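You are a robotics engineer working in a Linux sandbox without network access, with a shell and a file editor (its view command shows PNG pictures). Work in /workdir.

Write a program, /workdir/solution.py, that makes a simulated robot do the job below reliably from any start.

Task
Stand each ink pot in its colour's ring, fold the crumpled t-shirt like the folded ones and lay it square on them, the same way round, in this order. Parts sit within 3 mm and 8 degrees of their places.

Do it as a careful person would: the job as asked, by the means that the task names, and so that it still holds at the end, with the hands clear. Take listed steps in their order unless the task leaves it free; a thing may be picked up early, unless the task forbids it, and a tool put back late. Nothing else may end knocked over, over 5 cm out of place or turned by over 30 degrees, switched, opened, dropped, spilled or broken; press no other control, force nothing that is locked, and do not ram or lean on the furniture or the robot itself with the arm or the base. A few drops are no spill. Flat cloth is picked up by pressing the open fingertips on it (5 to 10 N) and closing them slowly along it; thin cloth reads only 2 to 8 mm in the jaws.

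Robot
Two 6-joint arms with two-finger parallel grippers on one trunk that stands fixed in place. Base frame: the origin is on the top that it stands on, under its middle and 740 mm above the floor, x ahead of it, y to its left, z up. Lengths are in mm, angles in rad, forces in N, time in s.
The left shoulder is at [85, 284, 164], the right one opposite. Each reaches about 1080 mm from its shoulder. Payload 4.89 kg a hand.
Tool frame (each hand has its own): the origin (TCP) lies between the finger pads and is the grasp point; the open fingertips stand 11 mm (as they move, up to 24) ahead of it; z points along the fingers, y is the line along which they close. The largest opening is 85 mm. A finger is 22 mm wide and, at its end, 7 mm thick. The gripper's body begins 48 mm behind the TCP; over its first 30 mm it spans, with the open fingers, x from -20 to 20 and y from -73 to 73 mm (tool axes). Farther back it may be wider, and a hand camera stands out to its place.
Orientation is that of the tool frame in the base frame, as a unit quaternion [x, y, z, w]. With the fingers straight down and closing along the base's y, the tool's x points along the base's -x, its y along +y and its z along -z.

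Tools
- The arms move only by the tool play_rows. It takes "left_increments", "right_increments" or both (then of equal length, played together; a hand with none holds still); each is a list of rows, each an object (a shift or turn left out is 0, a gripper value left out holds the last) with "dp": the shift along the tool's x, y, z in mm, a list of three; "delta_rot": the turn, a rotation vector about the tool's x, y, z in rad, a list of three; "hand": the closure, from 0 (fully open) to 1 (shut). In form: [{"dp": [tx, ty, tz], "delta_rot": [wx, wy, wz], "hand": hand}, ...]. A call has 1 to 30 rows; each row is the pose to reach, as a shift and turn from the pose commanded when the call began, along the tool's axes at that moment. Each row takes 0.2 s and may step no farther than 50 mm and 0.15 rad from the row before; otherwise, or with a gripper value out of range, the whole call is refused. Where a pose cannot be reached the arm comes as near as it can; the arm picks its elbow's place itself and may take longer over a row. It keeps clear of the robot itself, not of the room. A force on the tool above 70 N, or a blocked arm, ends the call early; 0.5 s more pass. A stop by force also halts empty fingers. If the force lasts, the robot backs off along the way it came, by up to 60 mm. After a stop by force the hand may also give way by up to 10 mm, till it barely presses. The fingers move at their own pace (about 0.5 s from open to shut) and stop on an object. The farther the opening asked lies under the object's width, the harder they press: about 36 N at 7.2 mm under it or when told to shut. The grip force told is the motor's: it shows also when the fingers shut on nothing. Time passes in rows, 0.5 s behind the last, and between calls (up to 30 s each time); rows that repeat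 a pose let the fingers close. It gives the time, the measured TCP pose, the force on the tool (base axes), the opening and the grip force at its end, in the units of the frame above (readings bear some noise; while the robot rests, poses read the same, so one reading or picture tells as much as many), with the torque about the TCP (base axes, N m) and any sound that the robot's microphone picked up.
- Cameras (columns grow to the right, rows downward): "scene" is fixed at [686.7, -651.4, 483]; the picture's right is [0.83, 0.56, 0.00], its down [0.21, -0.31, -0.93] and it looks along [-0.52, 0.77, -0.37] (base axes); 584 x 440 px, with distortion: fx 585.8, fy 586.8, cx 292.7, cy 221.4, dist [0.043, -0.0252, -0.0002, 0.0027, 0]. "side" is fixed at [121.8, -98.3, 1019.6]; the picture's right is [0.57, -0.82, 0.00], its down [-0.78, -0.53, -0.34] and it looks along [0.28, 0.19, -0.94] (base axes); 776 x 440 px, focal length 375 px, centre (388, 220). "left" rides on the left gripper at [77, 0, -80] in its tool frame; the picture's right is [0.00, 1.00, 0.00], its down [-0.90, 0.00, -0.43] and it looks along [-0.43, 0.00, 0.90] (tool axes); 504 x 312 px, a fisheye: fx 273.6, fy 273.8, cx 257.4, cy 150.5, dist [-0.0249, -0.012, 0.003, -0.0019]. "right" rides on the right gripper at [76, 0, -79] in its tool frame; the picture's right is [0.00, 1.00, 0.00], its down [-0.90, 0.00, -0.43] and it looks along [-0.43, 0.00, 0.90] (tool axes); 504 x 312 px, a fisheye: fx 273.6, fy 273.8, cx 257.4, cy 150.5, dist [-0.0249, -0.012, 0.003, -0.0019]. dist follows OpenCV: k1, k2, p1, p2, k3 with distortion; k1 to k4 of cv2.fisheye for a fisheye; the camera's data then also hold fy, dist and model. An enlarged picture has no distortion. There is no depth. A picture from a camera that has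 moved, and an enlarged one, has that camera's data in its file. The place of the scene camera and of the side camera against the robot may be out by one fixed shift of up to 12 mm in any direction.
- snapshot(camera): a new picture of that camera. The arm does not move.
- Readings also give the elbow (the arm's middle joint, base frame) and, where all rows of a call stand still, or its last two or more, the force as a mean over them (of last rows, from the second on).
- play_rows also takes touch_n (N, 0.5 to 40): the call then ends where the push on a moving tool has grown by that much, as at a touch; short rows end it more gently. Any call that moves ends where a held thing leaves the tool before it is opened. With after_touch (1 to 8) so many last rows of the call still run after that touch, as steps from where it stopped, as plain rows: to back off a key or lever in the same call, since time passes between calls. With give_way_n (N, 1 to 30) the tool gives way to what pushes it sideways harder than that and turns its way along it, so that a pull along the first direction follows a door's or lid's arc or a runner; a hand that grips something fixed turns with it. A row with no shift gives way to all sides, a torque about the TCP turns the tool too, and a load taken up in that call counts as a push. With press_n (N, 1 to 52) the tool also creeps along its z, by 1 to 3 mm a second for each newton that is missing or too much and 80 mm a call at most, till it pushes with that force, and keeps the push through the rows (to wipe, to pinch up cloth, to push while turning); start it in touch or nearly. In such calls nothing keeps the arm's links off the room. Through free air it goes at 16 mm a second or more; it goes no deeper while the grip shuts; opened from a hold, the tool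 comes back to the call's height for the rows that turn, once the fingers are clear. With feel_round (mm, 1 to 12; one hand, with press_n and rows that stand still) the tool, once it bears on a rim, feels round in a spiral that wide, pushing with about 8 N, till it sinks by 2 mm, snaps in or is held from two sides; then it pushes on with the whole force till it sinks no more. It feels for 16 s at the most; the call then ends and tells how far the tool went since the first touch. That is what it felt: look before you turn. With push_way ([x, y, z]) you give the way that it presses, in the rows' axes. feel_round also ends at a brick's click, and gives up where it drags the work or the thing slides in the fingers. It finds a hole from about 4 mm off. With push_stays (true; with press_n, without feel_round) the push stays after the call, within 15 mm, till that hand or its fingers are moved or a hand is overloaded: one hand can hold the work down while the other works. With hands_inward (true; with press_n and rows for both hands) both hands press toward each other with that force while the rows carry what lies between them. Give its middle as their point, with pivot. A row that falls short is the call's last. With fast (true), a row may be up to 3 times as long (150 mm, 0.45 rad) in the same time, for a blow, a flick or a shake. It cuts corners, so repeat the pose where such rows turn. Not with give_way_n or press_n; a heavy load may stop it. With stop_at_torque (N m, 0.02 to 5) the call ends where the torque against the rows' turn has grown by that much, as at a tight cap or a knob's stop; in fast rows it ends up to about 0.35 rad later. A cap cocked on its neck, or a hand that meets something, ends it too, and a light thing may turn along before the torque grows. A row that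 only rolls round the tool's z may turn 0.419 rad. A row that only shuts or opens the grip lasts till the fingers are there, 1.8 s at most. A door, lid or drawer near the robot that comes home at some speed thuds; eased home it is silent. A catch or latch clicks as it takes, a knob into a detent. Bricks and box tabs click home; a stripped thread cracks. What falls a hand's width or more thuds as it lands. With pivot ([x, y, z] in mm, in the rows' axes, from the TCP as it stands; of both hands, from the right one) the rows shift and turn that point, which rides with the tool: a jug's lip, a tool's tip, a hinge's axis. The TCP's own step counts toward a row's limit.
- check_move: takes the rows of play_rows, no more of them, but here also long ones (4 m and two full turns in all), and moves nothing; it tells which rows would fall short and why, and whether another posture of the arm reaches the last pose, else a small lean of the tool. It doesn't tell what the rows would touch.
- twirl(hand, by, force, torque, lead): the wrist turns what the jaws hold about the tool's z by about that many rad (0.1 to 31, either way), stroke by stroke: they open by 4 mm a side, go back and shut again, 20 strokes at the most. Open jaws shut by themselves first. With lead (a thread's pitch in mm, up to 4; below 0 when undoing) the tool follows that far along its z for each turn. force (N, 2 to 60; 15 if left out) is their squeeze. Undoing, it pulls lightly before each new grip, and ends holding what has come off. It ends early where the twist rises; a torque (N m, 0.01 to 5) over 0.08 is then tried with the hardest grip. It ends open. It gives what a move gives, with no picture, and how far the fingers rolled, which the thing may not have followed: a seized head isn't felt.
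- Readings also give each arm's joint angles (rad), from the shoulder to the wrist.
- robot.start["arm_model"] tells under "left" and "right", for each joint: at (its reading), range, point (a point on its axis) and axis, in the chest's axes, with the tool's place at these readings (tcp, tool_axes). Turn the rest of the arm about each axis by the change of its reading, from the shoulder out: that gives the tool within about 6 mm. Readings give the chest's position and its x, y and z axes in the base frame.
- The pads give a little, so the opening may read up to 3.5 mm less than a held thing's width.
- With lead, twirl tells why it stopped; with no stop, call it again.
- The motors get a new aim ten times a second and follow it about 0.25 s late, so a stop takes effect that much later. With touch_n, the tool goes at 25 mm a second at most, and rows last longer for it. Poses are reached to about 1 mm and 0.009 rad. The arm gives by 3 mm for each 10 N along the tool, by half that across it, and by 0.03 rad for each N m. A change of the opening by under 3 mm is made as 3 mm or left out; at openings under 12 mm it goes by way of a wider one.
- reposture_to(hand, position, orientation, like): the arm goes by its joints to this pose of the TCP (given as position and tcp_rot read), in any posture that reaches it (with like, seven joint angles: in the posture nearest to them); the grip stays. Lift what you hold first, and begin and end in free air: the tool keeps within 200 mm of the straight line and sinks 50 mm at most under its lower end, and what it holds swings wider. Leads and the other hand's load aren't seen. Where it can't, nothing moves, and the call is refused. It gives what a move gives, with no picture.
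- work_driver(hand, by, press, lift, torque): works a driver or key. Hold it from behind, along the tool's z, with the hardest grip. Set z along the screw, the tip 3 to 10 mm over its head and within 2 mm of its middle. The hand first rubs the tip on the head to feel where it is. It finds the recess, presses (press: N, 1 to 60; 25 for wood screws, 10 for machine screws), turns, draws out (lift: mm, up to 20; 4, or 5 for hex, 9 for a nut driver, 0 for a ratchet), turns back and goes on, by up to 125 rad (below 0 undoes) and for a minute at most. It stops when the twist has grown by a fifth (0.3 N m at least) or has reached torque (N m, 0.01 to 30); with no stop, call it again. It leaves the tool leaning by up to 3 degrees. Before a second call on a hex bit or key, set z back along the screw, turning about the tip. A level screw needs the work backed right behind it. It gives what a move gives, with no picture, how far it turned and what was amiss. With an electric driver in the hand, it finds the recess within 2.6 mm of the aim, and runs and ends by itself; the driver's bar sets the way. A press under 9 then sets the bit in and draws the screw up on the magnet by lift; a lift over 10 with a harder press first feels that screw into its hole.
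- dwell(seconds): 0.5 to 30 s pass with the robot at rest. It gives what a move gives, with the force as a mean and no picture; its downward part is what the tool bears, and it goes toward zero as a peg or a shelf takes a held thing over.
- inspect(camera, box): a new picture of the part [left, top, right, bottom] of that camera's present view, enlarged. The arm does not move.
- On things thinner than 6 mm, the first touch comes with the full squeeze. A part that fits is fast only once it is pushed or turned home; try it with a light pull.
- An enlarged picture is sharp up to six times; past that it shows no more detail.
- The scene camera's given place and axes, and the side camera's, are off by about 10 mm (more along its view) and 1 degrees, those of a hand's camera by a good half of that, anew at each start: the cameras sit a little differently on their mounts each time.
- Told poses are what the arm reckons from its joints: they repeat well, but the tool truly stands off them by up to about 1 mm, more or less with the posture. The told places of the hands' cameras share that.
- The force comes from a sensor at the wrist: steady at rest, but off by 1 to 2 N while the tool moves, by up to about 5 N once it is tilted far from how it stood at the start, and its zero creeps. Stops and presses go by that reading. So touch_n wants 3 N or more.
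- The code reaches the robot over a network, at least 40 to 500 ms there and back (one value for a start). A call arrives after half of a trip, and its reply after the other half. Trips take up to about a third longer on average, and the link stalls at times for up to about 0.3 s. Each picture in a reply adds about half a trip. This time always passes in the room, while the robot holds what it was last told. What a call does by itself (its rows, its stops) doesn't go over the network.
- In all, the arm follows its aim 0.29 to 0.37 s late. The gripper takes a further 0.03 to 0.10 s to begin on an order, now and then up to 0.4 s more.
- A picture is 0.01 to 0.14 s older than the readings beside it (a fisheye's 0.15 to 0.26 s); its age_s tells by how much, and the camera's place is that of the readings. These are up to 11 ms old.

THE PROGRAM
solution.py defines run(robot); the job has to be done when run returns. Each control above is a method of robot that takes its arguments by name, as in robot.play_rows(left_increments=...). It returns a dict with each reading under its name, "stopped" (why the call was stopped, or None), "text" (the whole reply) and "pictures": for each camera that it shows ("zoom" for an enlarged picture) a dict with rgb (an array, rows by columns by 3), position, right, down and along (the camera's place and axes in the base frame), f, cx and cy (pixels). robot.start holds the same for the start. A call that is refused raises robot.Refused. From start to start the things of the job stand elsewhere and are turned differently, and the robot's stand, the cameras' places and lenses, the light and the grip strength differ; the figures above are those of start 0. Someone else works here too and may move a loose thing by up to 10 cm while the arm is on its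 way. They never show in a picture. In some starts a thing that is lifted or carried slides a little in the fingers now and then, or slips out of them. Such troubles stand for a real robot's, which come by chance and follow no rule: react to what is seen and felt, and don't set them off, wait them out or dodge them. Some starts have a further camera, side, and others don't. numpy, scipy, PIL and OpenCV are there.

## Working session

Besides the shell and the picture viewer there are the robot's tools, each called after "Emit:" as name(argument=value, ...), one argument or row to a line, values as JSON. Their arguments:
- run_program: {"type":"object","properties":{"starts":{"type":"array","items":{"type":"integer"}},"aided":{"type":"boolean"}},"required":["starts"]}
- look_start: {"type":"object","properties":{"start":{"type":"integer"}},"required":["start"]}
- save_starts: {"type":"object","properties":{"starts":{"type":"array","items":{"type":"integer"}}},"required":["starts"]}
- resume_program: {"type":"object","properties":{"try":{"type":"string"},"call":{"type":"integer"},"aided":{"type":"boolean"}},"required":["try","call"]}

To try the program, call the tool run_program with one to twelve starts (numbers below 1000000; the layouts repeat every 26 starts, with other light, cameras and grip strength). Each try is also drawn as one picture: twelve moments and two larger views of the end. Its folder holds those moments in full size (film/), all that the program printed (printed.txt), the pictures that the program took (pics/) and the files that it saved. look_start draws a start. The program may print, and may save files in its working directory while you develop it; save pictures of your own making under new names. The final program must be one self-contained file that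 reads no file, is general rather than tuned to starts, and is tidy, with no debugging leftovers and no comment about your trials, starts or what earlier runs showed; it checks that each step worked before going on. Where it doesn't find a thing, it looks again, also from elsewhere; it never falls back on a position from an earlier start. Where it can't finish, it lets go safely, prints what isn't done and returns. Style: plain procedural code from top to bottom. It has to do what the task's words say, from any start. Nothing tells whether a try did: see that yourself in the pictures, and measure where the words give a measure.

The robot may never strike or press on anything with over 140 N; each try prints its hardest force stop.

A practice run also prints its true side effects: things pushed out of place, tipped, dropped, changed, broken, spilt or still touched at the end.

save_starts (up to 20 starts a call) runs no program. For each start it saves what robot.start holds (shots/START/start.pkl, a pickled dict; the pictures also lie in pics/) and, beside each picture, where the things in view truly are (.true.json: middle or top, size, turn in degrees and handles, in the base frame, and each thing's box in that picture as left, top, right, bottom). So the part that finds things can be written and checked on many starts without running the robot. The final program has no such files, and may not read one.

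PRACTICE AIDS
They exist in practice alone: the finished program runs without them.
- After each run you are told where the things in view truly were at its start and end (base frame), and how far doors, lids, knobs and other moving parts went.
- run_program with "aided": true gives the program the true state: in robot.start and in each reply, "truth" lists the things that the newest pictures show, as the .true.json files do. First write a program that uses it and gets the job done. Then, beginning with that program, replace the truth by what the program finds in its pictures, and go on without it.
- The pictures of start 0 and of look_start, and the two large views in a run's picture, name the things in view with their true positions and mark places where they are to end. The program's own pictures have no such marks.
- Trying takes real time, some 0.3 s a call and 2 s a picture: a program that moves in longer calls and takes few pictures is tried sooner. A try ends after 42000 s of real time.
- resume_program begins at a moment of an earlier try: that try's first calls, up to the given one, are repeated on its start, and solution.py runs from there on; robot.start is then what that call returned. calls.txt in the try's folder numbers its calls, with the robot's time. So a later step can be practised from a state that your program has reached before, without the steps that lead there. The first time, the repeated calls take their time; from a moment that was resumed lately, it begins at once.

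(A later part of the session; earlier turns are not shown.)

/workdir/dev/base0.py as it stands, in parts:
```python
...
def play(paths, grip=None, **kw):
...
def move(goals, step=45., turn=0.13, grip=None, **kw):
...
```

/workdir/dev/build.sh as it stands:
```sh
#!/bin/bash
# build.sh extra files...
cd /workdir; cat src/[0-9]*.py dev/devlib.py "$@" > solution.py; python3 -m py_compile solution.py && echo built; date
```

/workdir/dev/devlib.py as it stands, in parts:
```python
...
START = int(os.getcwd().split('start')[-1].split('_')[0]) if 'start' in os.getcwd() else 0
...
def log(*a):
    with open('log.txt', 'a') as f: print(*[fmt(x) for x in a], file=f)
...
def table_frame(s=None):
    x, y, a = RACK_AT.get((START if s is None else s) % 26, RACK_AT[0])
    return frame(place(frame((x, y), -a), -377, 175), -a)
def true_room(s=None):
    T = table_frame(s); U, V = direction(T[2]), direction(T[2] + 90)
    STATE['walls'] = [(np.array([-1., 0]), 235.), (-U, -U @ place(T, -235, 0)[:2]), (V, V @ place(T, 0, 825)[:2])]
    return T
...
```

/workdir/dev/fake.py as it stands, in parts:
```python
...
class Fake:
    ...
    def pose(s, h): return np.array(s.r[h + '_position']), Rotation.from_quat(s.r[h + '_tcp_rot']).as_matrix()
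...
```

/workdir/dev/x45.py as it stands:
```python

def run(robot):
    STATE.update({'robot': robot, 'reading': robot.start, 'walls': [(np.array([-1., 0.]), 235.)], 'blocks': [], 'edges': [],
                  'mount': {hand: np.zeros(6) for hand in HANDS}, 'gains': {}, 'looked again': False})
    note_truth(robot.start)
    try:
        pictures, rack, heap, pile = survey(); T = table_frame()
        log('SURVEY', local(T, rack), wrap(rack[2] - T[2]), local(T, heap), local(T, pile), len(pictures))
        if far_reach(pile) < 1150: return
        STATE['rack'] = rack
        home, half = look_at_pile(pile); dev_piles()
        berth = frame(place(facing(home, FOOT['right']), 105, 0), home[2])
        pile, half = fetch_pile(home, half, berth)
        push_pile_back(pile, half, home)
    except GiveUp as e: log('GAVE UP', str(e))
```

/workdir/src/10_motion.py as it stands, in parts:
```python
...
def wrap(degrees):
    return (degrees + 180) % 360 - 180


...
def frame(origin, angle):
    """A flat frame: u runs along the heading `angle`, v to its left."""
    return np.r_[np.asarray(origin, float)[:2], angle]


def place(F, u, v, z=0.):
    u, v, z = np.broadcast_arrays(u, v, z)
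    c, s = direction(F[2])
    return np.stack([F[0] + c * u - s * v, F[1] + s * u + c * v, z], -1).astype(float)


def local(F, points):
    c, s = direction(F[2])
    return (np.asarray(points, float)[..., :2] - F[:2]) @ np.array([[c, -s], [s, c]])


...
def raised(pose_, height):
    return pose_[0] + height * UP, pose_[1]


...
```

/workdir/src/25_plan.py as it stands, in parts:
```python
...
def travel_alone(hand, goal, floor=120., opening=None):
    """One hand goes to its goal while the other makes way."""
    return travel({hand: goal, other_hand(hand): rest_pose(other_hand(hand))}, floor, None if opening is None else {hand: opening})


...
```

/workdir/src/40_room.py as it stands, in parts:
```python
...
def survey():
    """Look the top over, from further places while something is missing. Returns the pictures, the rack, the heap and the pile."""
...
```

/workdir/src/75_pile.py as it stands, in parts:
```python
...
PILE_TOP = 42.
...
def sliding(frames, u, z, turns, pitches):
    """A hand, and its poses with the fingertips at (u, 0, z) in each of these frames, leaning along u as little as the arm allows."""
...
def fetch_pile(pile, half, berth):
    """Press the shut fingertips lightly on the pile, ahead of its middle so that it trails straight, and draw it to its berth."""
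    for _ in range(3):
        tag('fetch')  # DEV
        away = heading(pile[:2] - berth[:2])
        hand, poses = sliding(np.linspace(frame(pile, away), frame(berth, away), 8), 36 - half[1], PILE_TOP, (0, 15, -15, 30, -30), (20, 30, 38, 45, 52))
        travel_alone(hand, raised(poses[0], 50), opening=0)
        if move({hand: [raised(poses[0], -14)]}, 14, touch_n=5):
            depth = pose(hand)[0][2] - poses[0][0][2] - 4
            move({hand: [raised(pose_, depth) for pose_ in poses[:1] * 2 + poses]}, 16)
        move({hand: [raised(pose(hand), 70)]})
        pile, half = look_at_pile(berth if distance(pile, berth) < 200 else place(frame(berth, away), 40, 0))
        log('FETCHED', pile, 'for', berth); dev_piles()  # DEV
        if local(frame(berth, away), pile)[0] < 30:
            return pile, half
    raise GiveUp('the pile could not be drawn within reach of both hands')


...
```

Emit:
run_program(
  starts=[291,262,27,28,38,40],
  aided=true,
)

```text
start 291: the program ran to its end; ended at 3 s after 3 calls; force stops 0; side effects: none; picture: runs/045_start291/film.png
truly, at the start (base frame, mm): red ink pot middle [252.0, -57.0, 25.0], turned 11.0 degrees; orange ink pot middle [484.0, -25.0, 25.0], turned -135.0 degrees; green ink pot middle [374.0, -8.0, 25.0], turned 110.0 degrees; teal ink pot middle [410.0, -102.0, 25.0], turned 11.0 degrees; black ink pot middle [133.0, -18.0, 25.0], turned -158.0 degrees; crumpled cream t-shirt middle [310.0, 234.0, 21.0], its own corners (two of the hem, then the upper outer ends) [[350.0, 222.0, 3.0], [364.0, 241.0, 2.0], [311.0, 330.0, 1.0], [405.0, 136.0, 2.0]], the middle of its top edge [305.0, 186.0, 1.0], 28% lying open; ink pot rack middle [327.0, -225.0, 10.0], turned 90.0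 degrees
truly, at the end (base frame, mm): red ink pot middle [252.0, -57.0, 25.0], turned 11.0 degrees; orange ink pot middle [484.0, -25.0, 25.0], turned -135.0 degrees; green ink pot middle [374.0, -8.0, 25.0], turned 110.0 degrees; teal ink pot middle [410.0, -102.0, 25.0], turned 11.0 degrees; black ink pot middle [133.0, -18.0, 25.0], turned -158.0 degrees; crumpled cream t-shirt middle [310.0, 234.0, 21.0], its own corners (two of the hem, then the upper outer ends) [[350.0, 222.0, 3.0], [364.0, 241.0, 2.0], [311.0, 330.0, 1.0], [405.0, 136.0, 2.0]], the middle of its top edge [305.0, 186.0, 1.0], 28% lying open

start 262: the program ran to its end; ended at 72 s after 29 calls; force stops 0; side effects: none; picture: runs/045_start262/film.png
truly, at the start (base frame, mm): red ink pot middle [513.0, 487.0, 25.0], turned -143.0 degrees; orange ink pot middle [636.0, 421.0, 25.0], turned -142.0 degrees; green ink pot middle [739.0, 296.0, 25.0], turned -90.0 degrees; teal ink pot middle [631.0, 298.0, 25.0], turned 145.0 degrees; black ink pot middle [663.0, 353.0, 25.0], turned -59.0 degrees; crumpled cream t-shirt middle [760.0, 542.0, 21.0], its own corners (two of the hem, then the upper outer ends) [[762.0, 501.0, 2.0], [786.0, 494.0, 2.0], [850.0, 576.0, 1.0], [701.0, 418.0, 2.0]], the middle of its top edge [712.0, 530.0, 1.0], 28% lying open; ink pot rack middle [532.0, 211.0, 10.0], turned 45.0 degrees
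truly, at the end (base frame, mm): red ink pot middle [513.0, 487.0, 25.0], turned -143.0 degrees; orange ink pot middle [636.0, 421.0, 25.0], turned -142.0 degrees; green ink pot middle [739.0, 296.0, 25.0], turned -90.0 degrees; teal ink pot middle [631.0, 298.0, 25.0], turned 145.0 degrees; black ink pot middle [663.0, 353.0, 25.0], turned -59.0 degrees; crumpled cream t-shirt middle [760.0, 542.0, 21.0], its own corners (two of the hem, then the upper outer ends) [[762.0, 501.0, 2.0], [786.0, 494.0, 2.0], [850.0, 576.0, 1.0], [701.0, 418.0, 2.0]], the middle of its top edge [712.0, 530.0, 1.0], 28% lying open; folded cream t-shirt middle [1048.0, 747.0, 31.0], turned 47.0 degrees; folded cream t-shirt middle [1058.0, 774.0, 10.0], turned 45.0 degrees

start 27: the program ran to its end; ended at 89 s after 33 calls; force stops 0; side effects: none; picture: runs/045_start27/film.png
truly, at the start (base frame, mm): red ink pot middle [381.0, 58.0, 25.0], turned 75.0 degrees; orange ink pot middle [442.0, -134.0, 25.0], turned -171.0 degrees; green ink pot middle [552.0, 36.0, 25.0], turned 86.0 degrees; teal ink pot middle [452.0, 34.0, 25.0], turned 47.0 degrees; black ink pot middle [499.0, -10.0, 25.0], turned 166.0 degrees; crumpled cream t-shirt middle [588.0, 244.0, 21.0], its own corners (two of the hem, then the upper outer ends) [[618.0, 215.0, 3.0], [639.0, 226.0, 2.0], [631.0, 330.0, 1.0], [629.0, 113.0, 2.0]], the middle of its top edge [561.0, 202.0, 1.0], 29% lying open; ink pot rack middle [284.0, -37.0, 10.0], turned 45.0 degrees
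truly, at the end (base frame, mm): red ink pot middle [381.0, 58.0, 25.0], turned 75.0 degrees; orange ink pot middle [442.0, -134.0, 25.0], turned -171.0 degrees; green ink pot middle [552.0, 36.0, 25.0], turned 86.0 degrees; teal ink pot middle [452.0, 34.0, 25.0], turned 47.0 degrees; black ink pot middle [499.0, -10.0, 25.0], turned 166.0 degrees; crumpled cream t-shirt middle [588.0, 244.0, 21.0], its own corners (two of the hem, then the upper outer ends) [[618.0, 215.0, 3.0], [639.0, 226.0, 2.0], [631.0, 330.0, 1.0], [629.0, 113.0, 2.0]], the middle of its top edge [561.0, 202.0, 1.0], 29% lying open; folded cream t-shirt middle [801.0, 499.0, 31.0], turned 45.0 degrees; folded cream t-shirt middle [818.0, 531.0, 10.0], turned 43.0 degrees

start 28: the program ran to its end; ended at 57 s after 23 calls; force stops 0; side effects: none; picture: runs/045_start28/film.png
truly, at the start (base frame, mm): red ink pot middle [513.0, 487.0, 25.0], turned -143.0 degrees; orange ink pot middle [636.0, 421.0, 25.0], turned -142.0 degrees; green ink pot middle [739.0, 296.0, 25.0], turned -90.0 degrees; teal ink pot middle [631.0, 298.0, 25.0], turned 145.0 degrees; black ink pot middle [663.0, 354.0, 25.0], turned -59.0 degrees; crumpled cream t-shirt middle [760.0, 542.0, 21.0], its own corners (two of the hem, then the upper outer ends) [[762.0, 501.0, 2.0], [786.0, 494.0, 2.0], [850.0, 576.0, 1.0], [701.0, 419.0, 2.0]], the middle of its top edge [712.0, 530.0, 1.0], 28% lying open; ink pot rack middle [532.0, 211.0, 10.0], turned 45.0 degrees
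truly, at the end (base frame, mm): red ink pot middle [513.0, 487.0, 25.0], turned -143.0 degrees; orange ink pot middle [636.0, 421.0, 25.0], turned -142.0 degrees; green ink pot middle [739.0, 296.0, 25.0], turned -90.0 degrees; teal ink pot middle [631.0, 298.0, 25.0], turned 145.0 degrees; black ink pot middle [663.0, 354.0, 25.0], turned -59.0 degrees; crumpled cream t-shirt middle [760.0, 542.0, 21.0], its own corners (two of the hem, then the upper outer ends) [[762.0, 501.0, 2.0], [786.0, 494.0, 2.0], [850.0, 576.0, 1.0], [701.0, 419.0, 2.0]], the middle of its top edge [712.0, 530.0, 1.0], 29% lying open; folded cream t-shirt middle [1071.0, 762.0, 31.0], turned 43.0 degrees; folded cream t-shirt middle [1063.0, 778.0, 10.0], turned 43.0 degrees

start 38: the program ran to its end; ended at 85 s after 31 calls; force stops 0; side effects: none; picture: runs/045_start38/film.png
truly, at the start (base frame, mm): red ink pot middle [417.0, 394.0, 25.0], turned 148.0 degrees; orange ink pot middle [626.0, 574.0, 25.0], turned 37.0 degrees; green ink pot middle [646.0, 372.0, 25.0], turned -124.0 degrees; teal ink pot middle [667.0, 283.0, 25.0], turned -82.0 degrees; black ink pot middle [796.0, 324.0, 25.0], turned 96.0 degrees; crumpled cream t-shirt middle [820.0, 580.0, 21.0], its own corners (two of the hem, then the upper outer ends) [[836.0, 541.0, 2.0], [860.0, 542.0, 2.0], [896.0, 640.0, 1.0], [802.0, 444.0, 2.0]], the middle of its top edge [779.0, 554.0, 1.0], 28% lying open; ink pot rack middle [567.0, 246.0, 10.0], turned 45.0 degrees
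truly, at the end (base frame, mm): red ink pot middle [417.0, 394.0, 25.0], turned 148.0 degrees; orange ink pot middle [626.0, 574.0, 25.0], turned 37.0 degrees; green ink pot middle [646.0, 372.0, 25.0], turned -124.0 degrees; teal ink pot middle [667.0, 283.0, 25.0], turned -82.0 degrees; black ink pot middle [796.0, 324.0, 25.0], turned 96.0 degrees; crumpled cream t-shirt middle [820.0, 580.0, 21.0], its own corners (two of the hem, then the upper outer ends) [[836.0, 541.0, 2.0], [860.0, 542.0, 2.0], [896.0, 640.0, 1.0], [802.0, 444.0, 2.0]], the middle of its top edge [779.0, 554.0, 1.0], 28% lying open; folded cream t-shirt middle [1063.0, 760.0, 31.0], turned 43.0 degrees; folded cream t-shirt middle [1085.0, 797.0, 10.0], turned 43.0 degrees

start 40: the program ran to its end; ended at 68 s after 29 calls; force stops 0; side effects: none; picture: runs/045_start40/film.png
truly, at the start (base frame, mm): red ink pot middle [829.0, 285.0, 25.0], turned -179.0 degrees; orange ink pot middle [671.0, 278.0, 25.0], turned -146.0 degrees; green ink pot middle [756.0, 231.0, 25.0], turned 29.0 degrees; teal ink pot middle [477.0, 513.0, 25.0], turned -127.0 degrees; black ink pot middle [628.0, 509.0, 25.0], turned 47.0 degrees; crumpled cream t-shirt middle [859.0, 617.0, 21.0], its own corners (two of the hem, then the upper outer ends) [[888.0, 587.0, 2.0], [910.0, 597.0, 2.0], [904.0, 701.0, 1.0], [896.0, 485.0, 2.0]], the middle of its top edge [831.0, 576.0, 1.0], 28% lying open; ink pot rack middle [567.0, 246.0, 10.0], turned 45.0 degrees
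truly, at the end (base frame, mm): red ink pot middle [829.0, 285.0, 25.0], turned -179.0 degrees; orange ink pot middle [671.0, 278.0, 25.0], turned -146.0 degrees; green ink pot middle [756.0, 231.0, 25.0], turned 29.0 degrees; teal ink pot middle [477.0, 513.0, 25.0], turned -127.0 degrees; black ink pot middle [628.0, 509.0, 25.0], turned 47.0 degrees; crumpled cream t-shirt middle [859.0, 617.0, 21.0], its own corners (two of the hem, then the upper outer ends) [[888.0, 587.0, 2.0], [910.0, 597.0, 2.0], [904.0, 701.0, 1.0], [896.0, 485.0, 2.0]], the middle of its top edge [831.0, 576.0, 1.0], 28% lying open; folded cream t-shirt middle [1085.0, 783.0, 31.0], turned 46.0 degrees; folded cream t-shirt middle [1100.0, 814.0, 10.0], turned 44.0 degrees
```

```bash
cd /workdir; for s in 291 262 27 28 38 40; do echo == $s; grep -v "travel room\|TRUTH\|pic my\|^edges\|^rack\|^patches\|^look" runs/045_start$s/log.txt | cut -c1-190 | tail -n +2; done
```

```text
== 291
SURVEY [362.0, -186.0] 0.0 [362.0, 267.1] [352.5, 621.8] 2
== 262
  #4 t=9.2 real=15 rows=14  l:[634, 404, 461] e=2 F=[-0.1, -0.2, 0.0]  w=85.3 r:[429, -729, 260] e=1 F=[0.2, -0.1, 0.2]  w=85.3  
  #6 t=14.4 real=25 rows=3  l:[690, 530, 450] e=1 F=[-0.1, -0.1, 0.5]  w=85.3 r:[429, -729, 261] e=1 F=[0.2, 0.7, 0.7]  w=85.3  
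  #8 t=19.7 real=35 rows=6  l:[865, 676, 384] e=0 F=[-0.3, 0.3, 0.3]  w=85.3 r:[428, -728, 259] e=1 F=[0.0, -0.1, 0.2]  w=85.3  
SURVEY [376.3, -179.9] 177.0 [306.6, 213.9] [364.5, 625.5] 5
  #10 t=25.8 real=43 rows=12  l:[941, 785, 244] e=1 F=[-0.6, 1.6, 1.0]  w=85.3 r:[428, -729, 260] e=1 F=[0.3, -0.1, 0.0]  w=85.3  
pile [1071.6, 774.1, 135.7] [224.5, 190.9] scoops [8.3, -1.5] votes x10 23.0
   piles (t) [[[362.2, 614.8], 31.0, 91.0], [[352.3, 610.6], 10.0, 89.0]]
sliding left 13.0 32.3 [[1019.8, 725.4, 68.3, 24.5, 14.6, -49.4, -28.5], [949.7, 652.2, 68.3, 16.8, 10.0, -53.6, -19.5]]
  #12 t=30.8 real=47 rows=11  l:[1021, 728, 119] e=3 F=[0.1, 0.1, 0.7]  w=0.0 r:[428, -729, 260] e=1 F=[0.5, 0.3, 0.5]  w=85.3  
  #13 t=34.0 real=50 rows=5 {'touch_n': 5} l:[1019, 726, 66] e=12 F=[-0.1, 0.7, 0.6] [-0.06, 0.08, -0.12] w=0.0 stopped in row 5 (left hand): the force on the tool changed by as much as was 
  #14 t=36.8 real=53 rows=10  l:[950, 652, 64] e=1 F=[0.0, 0.4, 0.4]  w=0.0  
  #15 t=38.0 real=54 rows=2  l:[950, 652, 133] e=1 F=[-0.2, -0.2, 0.5]  w=0.0  
  #16 t=40.9 real=56 rows=10  l:[892, 719, 264] e=1 F=[-0.6, 1.0, 0.1]  w=85.3 r:[428, -729, 260] e=1 F=[0.1, 0.7, 0.2]  w=85.3  
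pile [1045.8, 745.5, 136.3] [223.7, 190.2] scoops [7.0, -0.9] votes x10 20.3
FETCHED [1045.8, 745.5, 136.3] for [998.3, 699.0, 135.7]
   piles (t) [[[362.2, 571.0], 31.0, 92.0], [[351.5, 595.7], 10.0, 90.0]]
sliding left 10.0 60.2 [[995.1, 695.8, 68.3, 20.4, 20.0, -49.4, -28.5], [950.2, 651.8, 68.3, 13.9, 13.6, -53.6, -19.5]]
  #18 t=44.8 real=60 rows=10  l:[996, 695, 118] e=1 F=[-0.4, 0.3, 0.4]  w=0.0 r:[427, -728, 260] e=1 F=[0.3, -0.7, 1.1]  w=85.3  
  #19 t=48.1 real=63 rows=5 {'touch_n': 5} l:[995, 696, 66] e=11 F=[0.5, 0.4, 0.5] [-0.05, 0.14, -0.06] w=0.0 stopped in row 5 (left hand): the force on the tool changed by as much as was as
  #20 t=51.0 real=67 rows=10  l:[950, 652, 62] e=1 F=[0.4, 0.6, 0.6]  w=0.0  
  #21 t=52.2 real=68 rows=2  l:[950, 652, 132] e=0 F=[-0.3, 0.3, 0.2]  w=0.0  
  #22 t=55.8 real=70 rows=9  l:[893, 718, 264] e=1 F=[-0.1, 1.6, 0.6]  w=85.3 r:[428, -729, 260] e=0 F=[-0.1, 0.0, 1.2]  w=85.3  
pile [1044.6, 744.9, 135.7] [224.1, 191.1] scoops [6.7, -0.4] votes x10 19.1
FETCHED [1044.6, 744.9, 135.7] for [998.3, 699.0, 135.7]
   piles (t) [[[362.9, 568.9], 31.0, 92.0], [[351.5, 594.3], 10.0, 90.0]]
sliding left 10.0 60.2 [[993.8, 694.5, 68.3, 20.2, 20.1, -49.4, -28.5], [950.2, 651.2, 68.3, 13.8, 13.7, -53.6, -19.5]]
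  #24 t=60.4 real=74 rows=10  l:[994, 696, 118] e=1 F=[-0.5, 0.5, 0.6]  w=0.0 r:[428, -729, 260] e=0 F=[-0.8, 0.8, 1.2]  w=85.3  
  #25 t=63.7 real=77 rows=5 {'touch_n': 5} l:[993, 695, 66] e=11 F=[-0.4, 0.2, 0.9] [0.0, 0.04, -0.09] w=0.0 stopped in row 5 (left hand): the force on the tool changed by as much as was as 
  #26 t=66.5 real=82 rows=10  l:[951, 651, 62] e=1 F=[0.1, 0.8, 0.9]  w=0.0  
  #27 t=68.6 real=83 rows=2  l:[951, 651, 132] e=0 F=[0.2, -0.1, 0.4]  w=0.0  
  #28 t=71.3 real=85 rows=9  l:[892, 719, 264] e=1 F=[-0.8, 1.2, 0.3]  w=85.3 r:[428, -729, 260] e=0 F=[-0.8, 0.2, 1.1]  w=85.3  
pile [1045.1, 745.7, 136.3] [224.6, 191.3] scoops [7.0, -0.8] votes x10 20.4
FETCHED [1045.1, 745.7, 136.3] for [998.3, 699.0, 135.7]
   piles (t) [[[362.9, 568.9], 31.0, 92.0], [[350.8, 595.0], 10.0, 90.0]]
GAVE UP the pile could not be drawn within reach of both hands
== 27
  #4 t=9.8 real=15 rows=14  l:[636, 254, 458] e=3 F=[-0.4, 0.0, 0.8]  w=85.0 r:[428, -727, 258] e=2 F=[0.6, 0.4, 0.2]  w=85.0  
  #6 t=15.3 real=25 rows=7  l:[706, 562, 450] e=1 F=[-0.7, 0.2, -0.2]  w=85.0 r:[428, -728, 260] e=0 F=[0.5, 0.5, 0.0]  w=85.0  
SURVEY [376.3, -175.7] -179.0 [398.0, 233.5] [367.3, 619.3] 4
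  #8 t=21.6 real=35 rows=11  l:[833, 581, 281] e=1 F=[0.7, -0.5, 0.4]  w=85.0 r:[428, -728, 260] e=0 F=[0.2, 0.4, -0.1]  w=85.0  
pile [833.9, 526.0, 135.0] [225.9, 188.8] scoops [10.6, -1.1] votes x10 23.9
   piles (t) [[[362.2, 613.4], 31.0, 91.0], [[352.3, 609.2], 10.0, 89.0]]
sliding left 0.0 58.2 [[786.8, 478.9, 68.3, 13.8, 13.8, -53.6, -19.5], [712.6, 404.6, 68.3, 13.8, 13.8, -53.6, -19.5]]
  #10 t=25.5 real=39 rows=9  l:[786, 480, 119] e=2 F=[-1.4, 0.6, 0.4]  w=0.0 r:[428, -729, 260] e=0 F=[-0.1, 0.4, -0.4]  w=85.0  
  #11 t=28.9 real=42 rows=5 {'touch_n': 5} l:[787, 478, 67] e=13 F=[-0.8, 0.1, 0.3] [-0.03, -0.09, -0.04] w=0.0 stopped in row 5 (left hand): the force on the tool changed by as much as was 
  #12 t=31.8 real=48 rows=10  l:[713, 405, 64] e=1 F=[-0.7, 1.2, 0.4]  w=0.0  
  #13 t=33.2 real=50 rows=2  l:[713, 405, 134] e=0 F=[-0.9, 0.3, -0.2]  w=0.0  
  #14 t=37.6 real=53 rows=17  l:[762, 403, 280] e=1 F=[-1.0, 0.4, -0.2]  w=85.0 r:[428, -729, 260] e=0 F=[0.3, 0.3, -0.1]  w=85.0  
  #16 t=43.9 real=58 rows=23  l:[758, 501, 281] e=0 F=[0.9, -0.3, 0.1]  w=85.0 r:[428, -729, 260] e=0 F=[0.2, 0.1, 0.0]  w=85.0  
pile [808.6, 508.8, 135.0] [225.9, 210.0] scoops [6.4, -1.1] votes x10 18.8
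FETCHED [808.6, 508.8, 135.0] for [759.7, 451.7, 135.0]
   piles (t) [[[363.6, 566.8], 31.0, 90.0], [[353.0, 601.4], 10.0, 88.0]]
sliding left 0.0 56.8 [[758.4, 450.2, 68.3, 12.7, 14.8, -53.6, -19.5], [709.5, 393.0, 68.3, 12.7, 14.8, -53.6, -19.5]]
  #18 t=47.7 real=62 rows=8  l:[758, 450, 119] e=1 F=[-0.9, 0.5, 0.7]  w=0.0 r:[428, -729, 260] e=0 F=[0.2, 0.0, -0.2]  w=85.0  
  #19 t=51.2 real=65 rows=5 {'touch_n': 5} l:[759, 450, 64] e=10 F=[-0.4, 1.0, 1.3] [-0.02, -0.12, -0.03] w=0.0 stopped in row 5 (left hand): the force on the tool changed by as much as was 
  #20 t=54.2 real=69 rows=10  l:[709, 394, 60] e=1 F=[-1.2, 0.6, 0.4]  w=0.0  
  #21 t=55.6 real=70 rows=2  l:[709, 394, 130] e=0 F=[-1.3, 0.9, 0.1]  w=0.0  
  #22 t=60.2 real=73 rows=18  l:[763, 401, 281] e=2 F=[-1.2, 0.3, -0.3]  w=85.0 r:[428, -729, 260] e=0 F=[0.4, -0.2, -0.2]  w=85.0  
  #24 t=66.4 real=77 rows=23  l:[757, 501, 280] e=1 F=[1.0, -0.2, 0.3]  w=85.0 r:[428, -729, 260] e=0 F=[-0.1, -0.2, -0.3]  w=85.0  
pile [810.1, 510.3, 135.0] [225.9, 210.0] scoops [6.4, -1.1] votes x10 18.8
FETCHED [810.1, 510.3, 135.0] for [759.7, 451.7, 135.0]
   piles (t) [[[362.9, 568.9], 31.0, 90.0], [[353.0, 602.8], 10.0, 88.0]]
sliding left 0.0 56.9 [[759.7, 451.8, 68.3, 12.7, 14.8, -53.6, -19.5], [709.4, 393.1, 68.3, 12.7, 14.8, -53.6, -19.5]]
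  #26 t=70.2 real=82 rows=8  l:[760, 451, 119] e=1 F=[-1.4, 0.7, 0.1]  w=0.0 r:[428, -729, 260] e=0 F=[0.1, 0.0, -0.5]  w=85.0  
  #27 t=73.6 real=85 rows=5 {'touch_n': 5} l:[760, 452, 67] e=13 F=[-0.8, 1.0, 0.5] [-0.15, -0.11, -0.08] w=0.0 stopped in row 5 (left hand): the force on the tool changed by as much as was 
  #28 t=76.5 real=89 rows=10  l:[709, 394, 64] e=0 F=[-1.0, 0.9, -0.4]  w=0.0  
  #29 t=77.9 real=90 rows=2  l:[709, 393, 134] e=0 F=[-0.7, 0.2, 0.5]  w=0.0  
  #30 t=82.5 real=93 rows=18  l:[762, 402, 280] e=1 F=[-1.0, -0.2, 0.0]  w=85.0 r:[428, -729, 260] e=0 F=[0.2, 0.2, -0.1]  w=85.0  
  #32 t=88.8 real=97 rows=23  l:[758, 501, 281] e=1 F=[1.0, -0.1, 0.5]  w=85.0 r:[428, -729, 260] e=0 F=[-0.1, 0.1, 0.0]  w=85.0  
pile [810.1, 510.3, 135.0] [225.9, 210.0] scoops [7.4, -1.1] votes x10 20.1
FETCHED [810.1, 510.3, 135.0] for [759.7, 451.7, 135.0]
   piles (t) [[[363.6, 568.2], 31.0, 90.0], [[353.0, 602.8], 10.0, 88.0]]
GAVE UP the pile could not be drawn within reach of both hands
== 28
  #4 t=9.1 real=15 rows=14  l:[637, 405, 461] e=1 F=[0.2, -0.1, 0.2]  w=85.2 r:[427, -729, 261] e=1 F=[0.2, 0.3, 0.0]  w=85.2  
  #6 t=13.4 real=25 rows=3  l:[690, 531, 449] e=1 F=[0.1, -0.2, -0.3]  w=85.2 r:[428, -729, 260] e=1 F=[0.4, 0.6, 0.2]  w=85.2  
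  #8 t=18.4 real=33 rows=6  l:[878, 681, 386] e=1 F=[-0.7, 0.2, -1.0]  w=85.2 r:[427, -728, 260] e=1 F=[0.2, 0.3, 0.2]  w=85.2  
SURVEY [387.6, -174.3] 177.0 [315.2, 221.7] [374.3, 636.3] 5
  #10 t=24.4 real=40 rows=12  l:[955, 787, 243] e=0 F=[-0.8, 0.2, -2.0]  w=85.2 r:[428, -729, 260] e=1 F=[-0.3, 0.3, 0.3]  w=85.2  
pile [1074.8, 778.0, 135.9] [219.0, 187.6] scoops [7.4, -0.8] votes x10 20.5
   piles (t) [[[361.4, 614.1], 31.0, 91.0], [[351.5, 609.9], 10.0, 89.0]]
sliding left 18.0 48.8 [[1024.2, 725.9, 67.7, 24.4, 25.2, -44.9, -35.1], [955.7, 655.2, 68.3, 13.6, 14.0, -53.6, -19.5]]
  #12 t=28.1 real=44 rows=10  l:[1024, 726, 118] e=0 F=[-1.3, 0.5, -0.6]  w=0.0 r:[428, -728, 260] e=0 F=[-0.3, -0.2, 0.4]  w=85.2  
  #13 t=31.4 real=47 rows=5 {'touch_n': 5} l:[1024, 727, 66] e=12 F=[-1.5, 0.3, -0.3] [-0.04, -0.24, -0.13] w=0.0 stopped in row 5 (left hand): the force on the tool changed by as much as wa
  #14 t=34.2 real=52 rows=10  l:[956, 656, 63] e=1 F=[0.1, 0.9, 0.5]  w=0.0  
  #15 t=35.4 real=53 rows=2  l:[956, 656, 134] e=0 F=[-0.6, 0.4, -0.3]  w=0.0  
  #16 t=39.3 real=56 rows=15  l:[925, 627, 264] e=1 F=[-0.3, 0.5, 0.6]  w=85.2 r:[427, -728, 260] e=1 F=[-0.5, 0.0, 0.1]  w=85.2  
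pile [1017.5, 715.8, 134.4] [221.5, 192.0] scoops [6.0, -0.6] votes x10 18.7
FETCHED [1017.5, 715.8, 134.4] for [1001.7, 702.6, 135.9]
   piles (t) [[[363.6, 520.1], 31.0, 91.0], [[351.5, 549.1], 10.0, 89.0]]
sliding left 0.0 52.9 [[912.6, 613.2, 28.0, 23.4, 22.9, -46.7, -32.7], [990.0, 690.6, 28.0, 22.8, 23.5, -46.7, -32.7]]
  #18 t=43.8 real=59 rows=16  l:[919, 618, 97] e=1 F=[-1.3, 0.5, -0.4]  w=84.8 r:[428, -729, 260] e=1 F=[-0.6, -0.4, 0.4]  w=85.2  
  #19 t=47.8 real=67 rows=6 {'touch_n': 5} l:[917, 618, 18] e=1 F=[-1.3, 0.3, 0.0] [-0.06, -0.19, -0.1] w=84.8  
  #20 t=50.8 real=77 rows=11  l:[995, 695, 19] e=2 F=[-3.0, -1.6, 4.1]  w=85.6  
  #21 t=52.8 real=79 rows=5  l:[981, 682, 106] e=3 F=[-1.0, 0.1, -0.6]  w=85.2  
  #22 t=56.3 real=81 rows=13  l:[943, 775, 283] e=0 F=[-0.9, 0.5, -2.6]  w=84.8 r:[428, -729, 260] e=1 F=[-0.3, -0.2, 0.2]  w=85.2  
pile [1065.2, 762.3, 133.9] [220.9, 175.2] scoops [7.3, -0.8] votes x10 21.4
RETURNED [1065.2, 762.3, 133.9] for [1074.8, 778.0, 135.9]
   piles (t) [[[368.5, 595.7], 31.0, 88.0], [[351.5, 601.4], 10.0, 88.0]]
== 38
  #4 t=10.1 real=16 rows=14  l:[539, 295, 460] e=1 F=[-0.8, 0.1, 1.8]  w=85.2 r:[427, -729, 262] e=2 F=[0.5, 1.0, -0.1]  w=85.2  
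  #6 t=18.6 real=27 rows=22  l:[512, 584, 260] e=2 F=[0.2, -0.9, 0.4]  w=85.2 r:[494, 141, 444] e=6 F=[0.5, 0.6, 0.0]  w=85.2  
  #8 t=27.0 real=38 rows=22  l:[691, 531, 449] e=1 F=[-0.4, 0.0, 0.2]  w=85.2 r:[428, -729, 261] e=1 F=[1.1, 0.6, 0.1]  w=85.2  
  #10 t=31.8 real=43 rows=6  l:[854, 677, 334] e=1 F=[-0.1, -0.4, -1.1]  w=85.2 r:[428, -729, 261] e=1 F=[1.1, 0.5, 0.0]  w=85.2  
SURVEY [376.3, -189.8] -179.0 [342.5, 229.7] [385.6, 626.1] 6
  #12 t=38.3 real=51 rows=12  l:[953, 792, 216] e=1 F=[0.4, -1.2, -2.5]  w=85.2 r:[428, -728, 260] e=1 F=[0.6, 0.8, 0.1]  w=85.2  
pile [1125.1, 815.6, 135.8] [235.6, 211.8] scoops [7.4, -0.7] votes x10 21.6
   piles (t) [[[362.2, 614.8], 31.0, 91.0], [[352.3, 610.6], 10.0, 89.0]]
sliding left 38.0 34.1 [[1058.1, 760.4, 65.4, 43.2, 12.2, -35.1, -44.9], [995.2, 688.1, 68.3, 18.8, 5.3, -53.6, -19.5]]
  #14 t=43.1 real=56 rows=13  l:[1059, 761, 116] e=1 F=[0.1, -0.9, -2.2]  w=0.0 r:[428, -729, 260] e=0 F=[0.8, 0.3, 0.4]  w=85.2  
  #15 t=46.5 real=60 rows=5 {'touch_n': 5} l:[1058, 761, 64] e=12 F=[0.4, -0.5, -2.2] [0.1, -0.35, 0.01] w=0.0 stopped in row 5 (left hand): the force on the tool changed by as much as was a
  #16 t=49.5 real=66 rows=10  l:[994, 688, 63] e=1 F=[0.1, -0.7, -0.8]  w=0.0  
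  #17 t=50.9 real=68 rows=2  l:[995, 688, 133] e=0 F=[-0.1, -0.5, -1.4]  w=0.0  
  #18 t=54.3 real=71 rows=12  l:[903, 745, 243] e=0 F=[0.6, -0.9, -2.1]  w=85.2 r:[428, -729, 260] e=0 F=[0.6, 0.5, 0.3]  w=85.2  
pile [1084.6, 770.9, 135.0] [236.5, 211.1] scoops [5.3, 0.0] votes x10 18.7
FETCHED [1084.6, 770.9, 135.0] for [1051.9, 740.4, 135.8]
   piles (t) [[[364.3, 539.2], 31.0, 88.0], [[353.0, 580.2], 10.0, 88.0]]
sliding left 13.1 31.5 [[1023.1, 717.9, 68.3, 25.2, 13.4, -49.4, -28.5], [993.7, 689.2, 68.3, 17.2, 9.1, -53.6, -19.5]]
  #20 t=58.5 real=75 rows=11  l:[1024, 718, 118] e=1 F=[-0.4, -0.7, -0.9]  w=0.0 r:[428, -729, 260] e=0 F=[0.6, 0.9, -0.4]  w=85.2  
  #21 t=61.9 real=79 rows=5 {'touch_n': 5} l:[1023, 718, 66] e=12 F=[-0.2, -1.1, -1.4] [0.2, -0.22, 0.04] w=0.0 stopped in row 5 (left hand): the force on the tool changed by as much as was 
  #22 t=64.8 real=83 rows=10  l:[994, 688, 64] e=1 F=[0.5, -0.6, -0.5]  w=0.0  
  #23 t=66.2 real=84 rows=2  l:[993, 688, 133] e=1 F=[-0.2, -0.8, 0.0]  w=0.0  
  #24 t=69.4 real=86 rows=11  l:[904, 745, 243] e=1 F=[0.9, -1.4, -2.2]  w=85.2 r:[428, -729, 260] e=0 F=[1.2, 0.7, -0.2]  w=85.2  
pile [1084.2, 770.5, 135.0] [236.5, 210.0] scoops [5.3, 0.0] votes x10 18.7
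FETCHED [1084.2, 770.5, 135.0] for [1051.9, 740.4, 135.8]
   piles (t) [[[364.3, 539.2], 31.0, 88.0], [[353.0, 580.2], 10.0, 88.0]]
sliding left 13.9 30.2 [[1023.1, 717.9, 68.3, 25.2, 13.4, -49.4, -28.5], [994.1, 689.6, 68.3, 17.2, 9.1, -53.6, -19.5]]
  #26 t=73.6 real=91 rows=11  l:[1022, 718, 118] e=1 F=[-0.6, -0.6, -0.3]  w=0.0 r:[428, -729, 260] e=0 F=[1.1, 1.3, 0.1]  w=85.2  
  #27 t=76.9 real=95 rows=5 {'touch_n': 5} l:[1023, 718, 65] e=11 F=[0.2, -0.9, -0.7] [0.14, -0.14, 0.01] w=0.0 stopped in row 5 (left hand): the force on the tool changed by as much as was 
  #28 t=79.9 real=100 rows=10  l:[994, 690, 62] e=1 F=[0.2, -0.6, -0.1]  w=0.0  
  #29 t=81.3 real=101 rows=2  l:[994, 690, 133] e=0 F=[-0.1, -0.6, -0.7]  w=0.0  
  #30 t=84.5 real=103 rows=11  l:[903, 746, 243] e=2 F=[1.5, -1.2, -2.2]  w=85.2 r:[428, -729, 260] e=0 F=[1.1, 0.8, -0.2]  w=85.2  
pile [1084.2, 770.5, 135.0] [236.5, 210.0] scoops [5.3, 0.0] votes x10 18.8
FETCHED [1084.2, 770.5, 135.0] for [1051.9, 740.4, 135.8]
   piles (t) [[[364.3, 539.2], 31.0, 88.0], [[353.7, 580.9], 10.0, 88.0]]
GAVE UP the pile could not be drawn within reach of both hands
== 40
  #4 t=9.3 real=14 rows=14  l:[552, 300, 462] e=1 F=[0.1, 0.4, 1.0]  w=85.1 r:[431, -729, 264] e=5 F=[0.4, 0.1, -0.1]  w=85.1  
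  #6 t=14.9 real=24 rows=6  l:[689, 530, 448] e=2 F=[0.8, 0.0, 0.7]  w=85.1 r:[427, -729, 260] e=1 F=[0.3, 0.3, 0.1]  w=85.1  
  #8 t=19.5 real=32 rows=6  l:[867, 687, 334] e=1 F=[0.6, 0.7, -0.2]  w=85.1 r:[428, -729, 260] e=1 F=[0.0, 0.2, 0.3]  w=85.1  
SURVEY [367.8, -175.7] 177.0 [330.3, 297.2] [372.6, 641.6] 5
  #10 t=25.3 real=40 rows=12  l:[955, 810, 215] e=1 F=[0.7, 0.5, -0.6]  w=85.1 r:[428, -728, 260] e=0 F=[0.1, -0.2, 0.0]  w=85.1  
pile [1106.3, 813.3, 136.2] [224.4, 196.4] scoops [5.9, -0.0] votes x10 18.5
   piles (t) [[[362.2, 614.8], 31.0, 91.0], [[352.3, 610.6], 10.0, 89.0]]
sliding left 28.0 41.4 [[1048.7, 759.5, 66.7, 34.5, 20.9, -40.3, -40.3], [983.6, 688.2, 68.3, 16.7, 10.1, -53.6, -19.5]]
  #12 t=29.9 real=45 rows=11  l:[1049, 760, 117] e=1 F=[0.8, 0.7, 0.2]  w=0.0 r:[428, -729, 260] e=1 F=[0.0, -0.4, -0.1]  w=85.1  
  #13 t=32.9 real=48 rows=5 {'touch_n': 5} l:[1049, 760, 66] e=13 F=[1.4, 1.2, 0.1] [-0.14, 0.17, -0.09] w=0.0 stopped in row 5 (left hand): the force on the tool changed by as much as was a
  #14 t=35.6 real=52 rows=10  l:[983, 688, 65] e=1 F=[1.2, 0.7, 0.3]  w=0.0  
  #15 t=36.7 real=53 rows=2  l:[984, 688, 134] e=1 F=[0.8, 0.3, -0.1]  w=0.0  
  #16 t=40.3 real=56 rows=10  l:[885, 741, 242] e=1 F=[1.1, 0.8, -0.5]  w=85.1 r:[428, -729, 260] e=0 F=[0.6, -0.4, -0.2]  w=85.1  
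pile [1080.7, 786.5, 135.8] [225.2, 194.3] scoops [6.7, -0.3] votes x10 19.7
FETCHED [1080.7, 786.5, 135.8] for [1033.6, 737.4, 136.2]
   piles (t) [[[362.9, 568.9], 31.0, 91.0], [[351.5, 602.8], 10.0, 89.0]]
sliding left 21.0 55.2 [[1025.7, 734.7, 67.7, 30.0, 18.2, -44.9, -35.1], [984.3, 689.1, 68.3, 16.7, 10.1, -53.6, -19.5]]
  #18 t=44.0 real=60 rows=11  l:[1026, 735, 117] e=0 F=[1.4, 0.7, 0.3]  w=0.0 r:[428, -729, 260] e=0 F=[0.2, 0.0, 0.4]  w=85.1  
  #19 t=47.1 real=62 rows=5 {'touch_n': 5} l:[1026, 735, 67] e=13 F=[0.5, 0.7, 0.1] [-0.09, 0.07, -0.08] w=0.0 stopped in row 5 (left hand): the force on the tool changed by as much as was a
  #20 t=50.7 real=66 rows=10  l:[984, 690, 64] e=1 F=[0.4, 0.3, -0.2]  w=0.0  
  #21 t=51.9 real=67 rows=2  l:[984, 690, 134] e=1 F=[0.5, 0.1, 0.6]  w=0.0  
  #22 t=54.9 real=69 rows=11  l:[885, 740, 244] e=2 F=[1.0, 0.2, -0.9]  w=85.1 r:[428, -729, 260] e=0 F=[0.6, -0.1, 0.4]  w=85.1  
pile [1080.4, 786.1, 135.8] [225.3, 193.2] scoops [5.7, -0.5] votes x10 18.6
FETCHED [1080.4, 786.1, 135.8] for [1033.6, 737.4, 136.2]
   piles (t) [[[363.6, 569.6], 31.0, 91.0], [[351.5, 602.8], 10.0, 89.0]]
sliding left 21.0 54.0 [[1025.7, 734.7, 67.7, 30.0, 18.2, -44.9, -35.1], [984.6, 689.5, 68.3, 16.7, 10.1, -53.6, -19.5]]
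  #24 t=58.5 real=74 rows=11  l:[1026, 734, 118] e=1 F=[0.5, 0.3, -0.1]  w=0.0 r:[426, -729, 261] e=1 F=[0.8, -0.1, 0.0]  w=85.1  
  #25 t=61.6 real=76 rows=5 {'touch_n': 5} l:[1026, 736, 67] e=13 F=[0.6, 0.8, -0.1] [-0.1, 0.07, -0.09] w=0.0 stopped in row 5 (left hand): the force on the tool changed by as much as was a
  #26 t=64.3 real=80 rows=10  l:[984, 689, 63] e=1 F=[0.6, 0.9, -0.1]  w=0.0  
  #27 t=65.4 real=81 rows=2  l:[984, 689, 133] e=1 F=[0.2, 0.5, 0.0]  w=0.0  
  #28 t=68.1 real=83 rows=10  l:[886, 741, 244] e=1 F=[0.9, 0.5, -0.6]  w=85.1 r:[428, -729, 261] e=1 F=[1.0, 0.0, 0.2]  w=85.1  
pile [1081.9, 787.3, 136.0] [226.0, 194.2] scoops [6.8, 0.3] votes x10 19.1
FETCHED [1081.9, 787.3, 136.0] for [1033.6, 737.4, 136.2]
   piles (t) [[[363.6, 571.0], 31.0, 91.0], [[352.3, 603.5], 10.0, 89.0]]
GAVE UP the pile could not be drawn within reach of both hands
```

```bash
cd /workdir; python3 - <<'E'
p='src/75_pile.py'; s=open(p).read()
old=s[s.index("        hand, poses = sliding(np.linspace(frame(pile, away)"):s.index("        move({hand: [raised(pose(hand), 70)]})")]
new='''        hand, poses = sliding(np.linspace(frame(pile, away), frame(berth, away), 8), DRAW_AT - half[1], PILE_TOP, (0, 15, -15, 30, -30), (20, 30, 38, 45, 52, 58))
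        travel_alone(hand, raised(poses[0], 50), opening=0)
        if move({hand: [raised(poses[0], -14)]}, 14, touch_n=5):
            play({hand: [pose(hand)] * 10}, press_n=DRAW_PRESS, push_way=(-pose(hand)[1][2]).tolist())
            depth = pose(hand)[0][2] - poses[0][0][2]
            extra = dict(press_n=DRAW_PRESS, push_way=(-pose(hand)[1][2]).tolist()) if KEEP else {}  # DEV
            move({hand: [raised(pose_, depth) for pose_ in poses[1:]]}, 16, **extra)
'''
s=s.replace(old,new); open(p,'w').write(s)
p='dev/x45.py'; s=open(p).read()
s="DRAW_AT, DRAW_PRESS, KEEP = {27: (45, 8, 0), 53: (45, 8, 1), 28: (45, 5, 1), 54: (60, 8, 0), 38: (45, 12, 1), 40: (45, 8, 1)}[START]\n"+s
s=s.replace("""        pictures, rack, heap, pile = survey(); T = table_frame()
        log('SURVEY', local(T, rack), wrap(rack[2] - T[2]), local(T, heap), local(T, pile), len(pictures))
""","""        T = true_room(); rack = frame(place(T, 377, -175), T[2]); pile = place(T, 360, 615)[:2]
""")
open('dev/x46.py','w').write(s)
E
dev/build.sh dev/x46.py
```

```text
built
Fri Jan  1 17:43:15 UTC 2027
```

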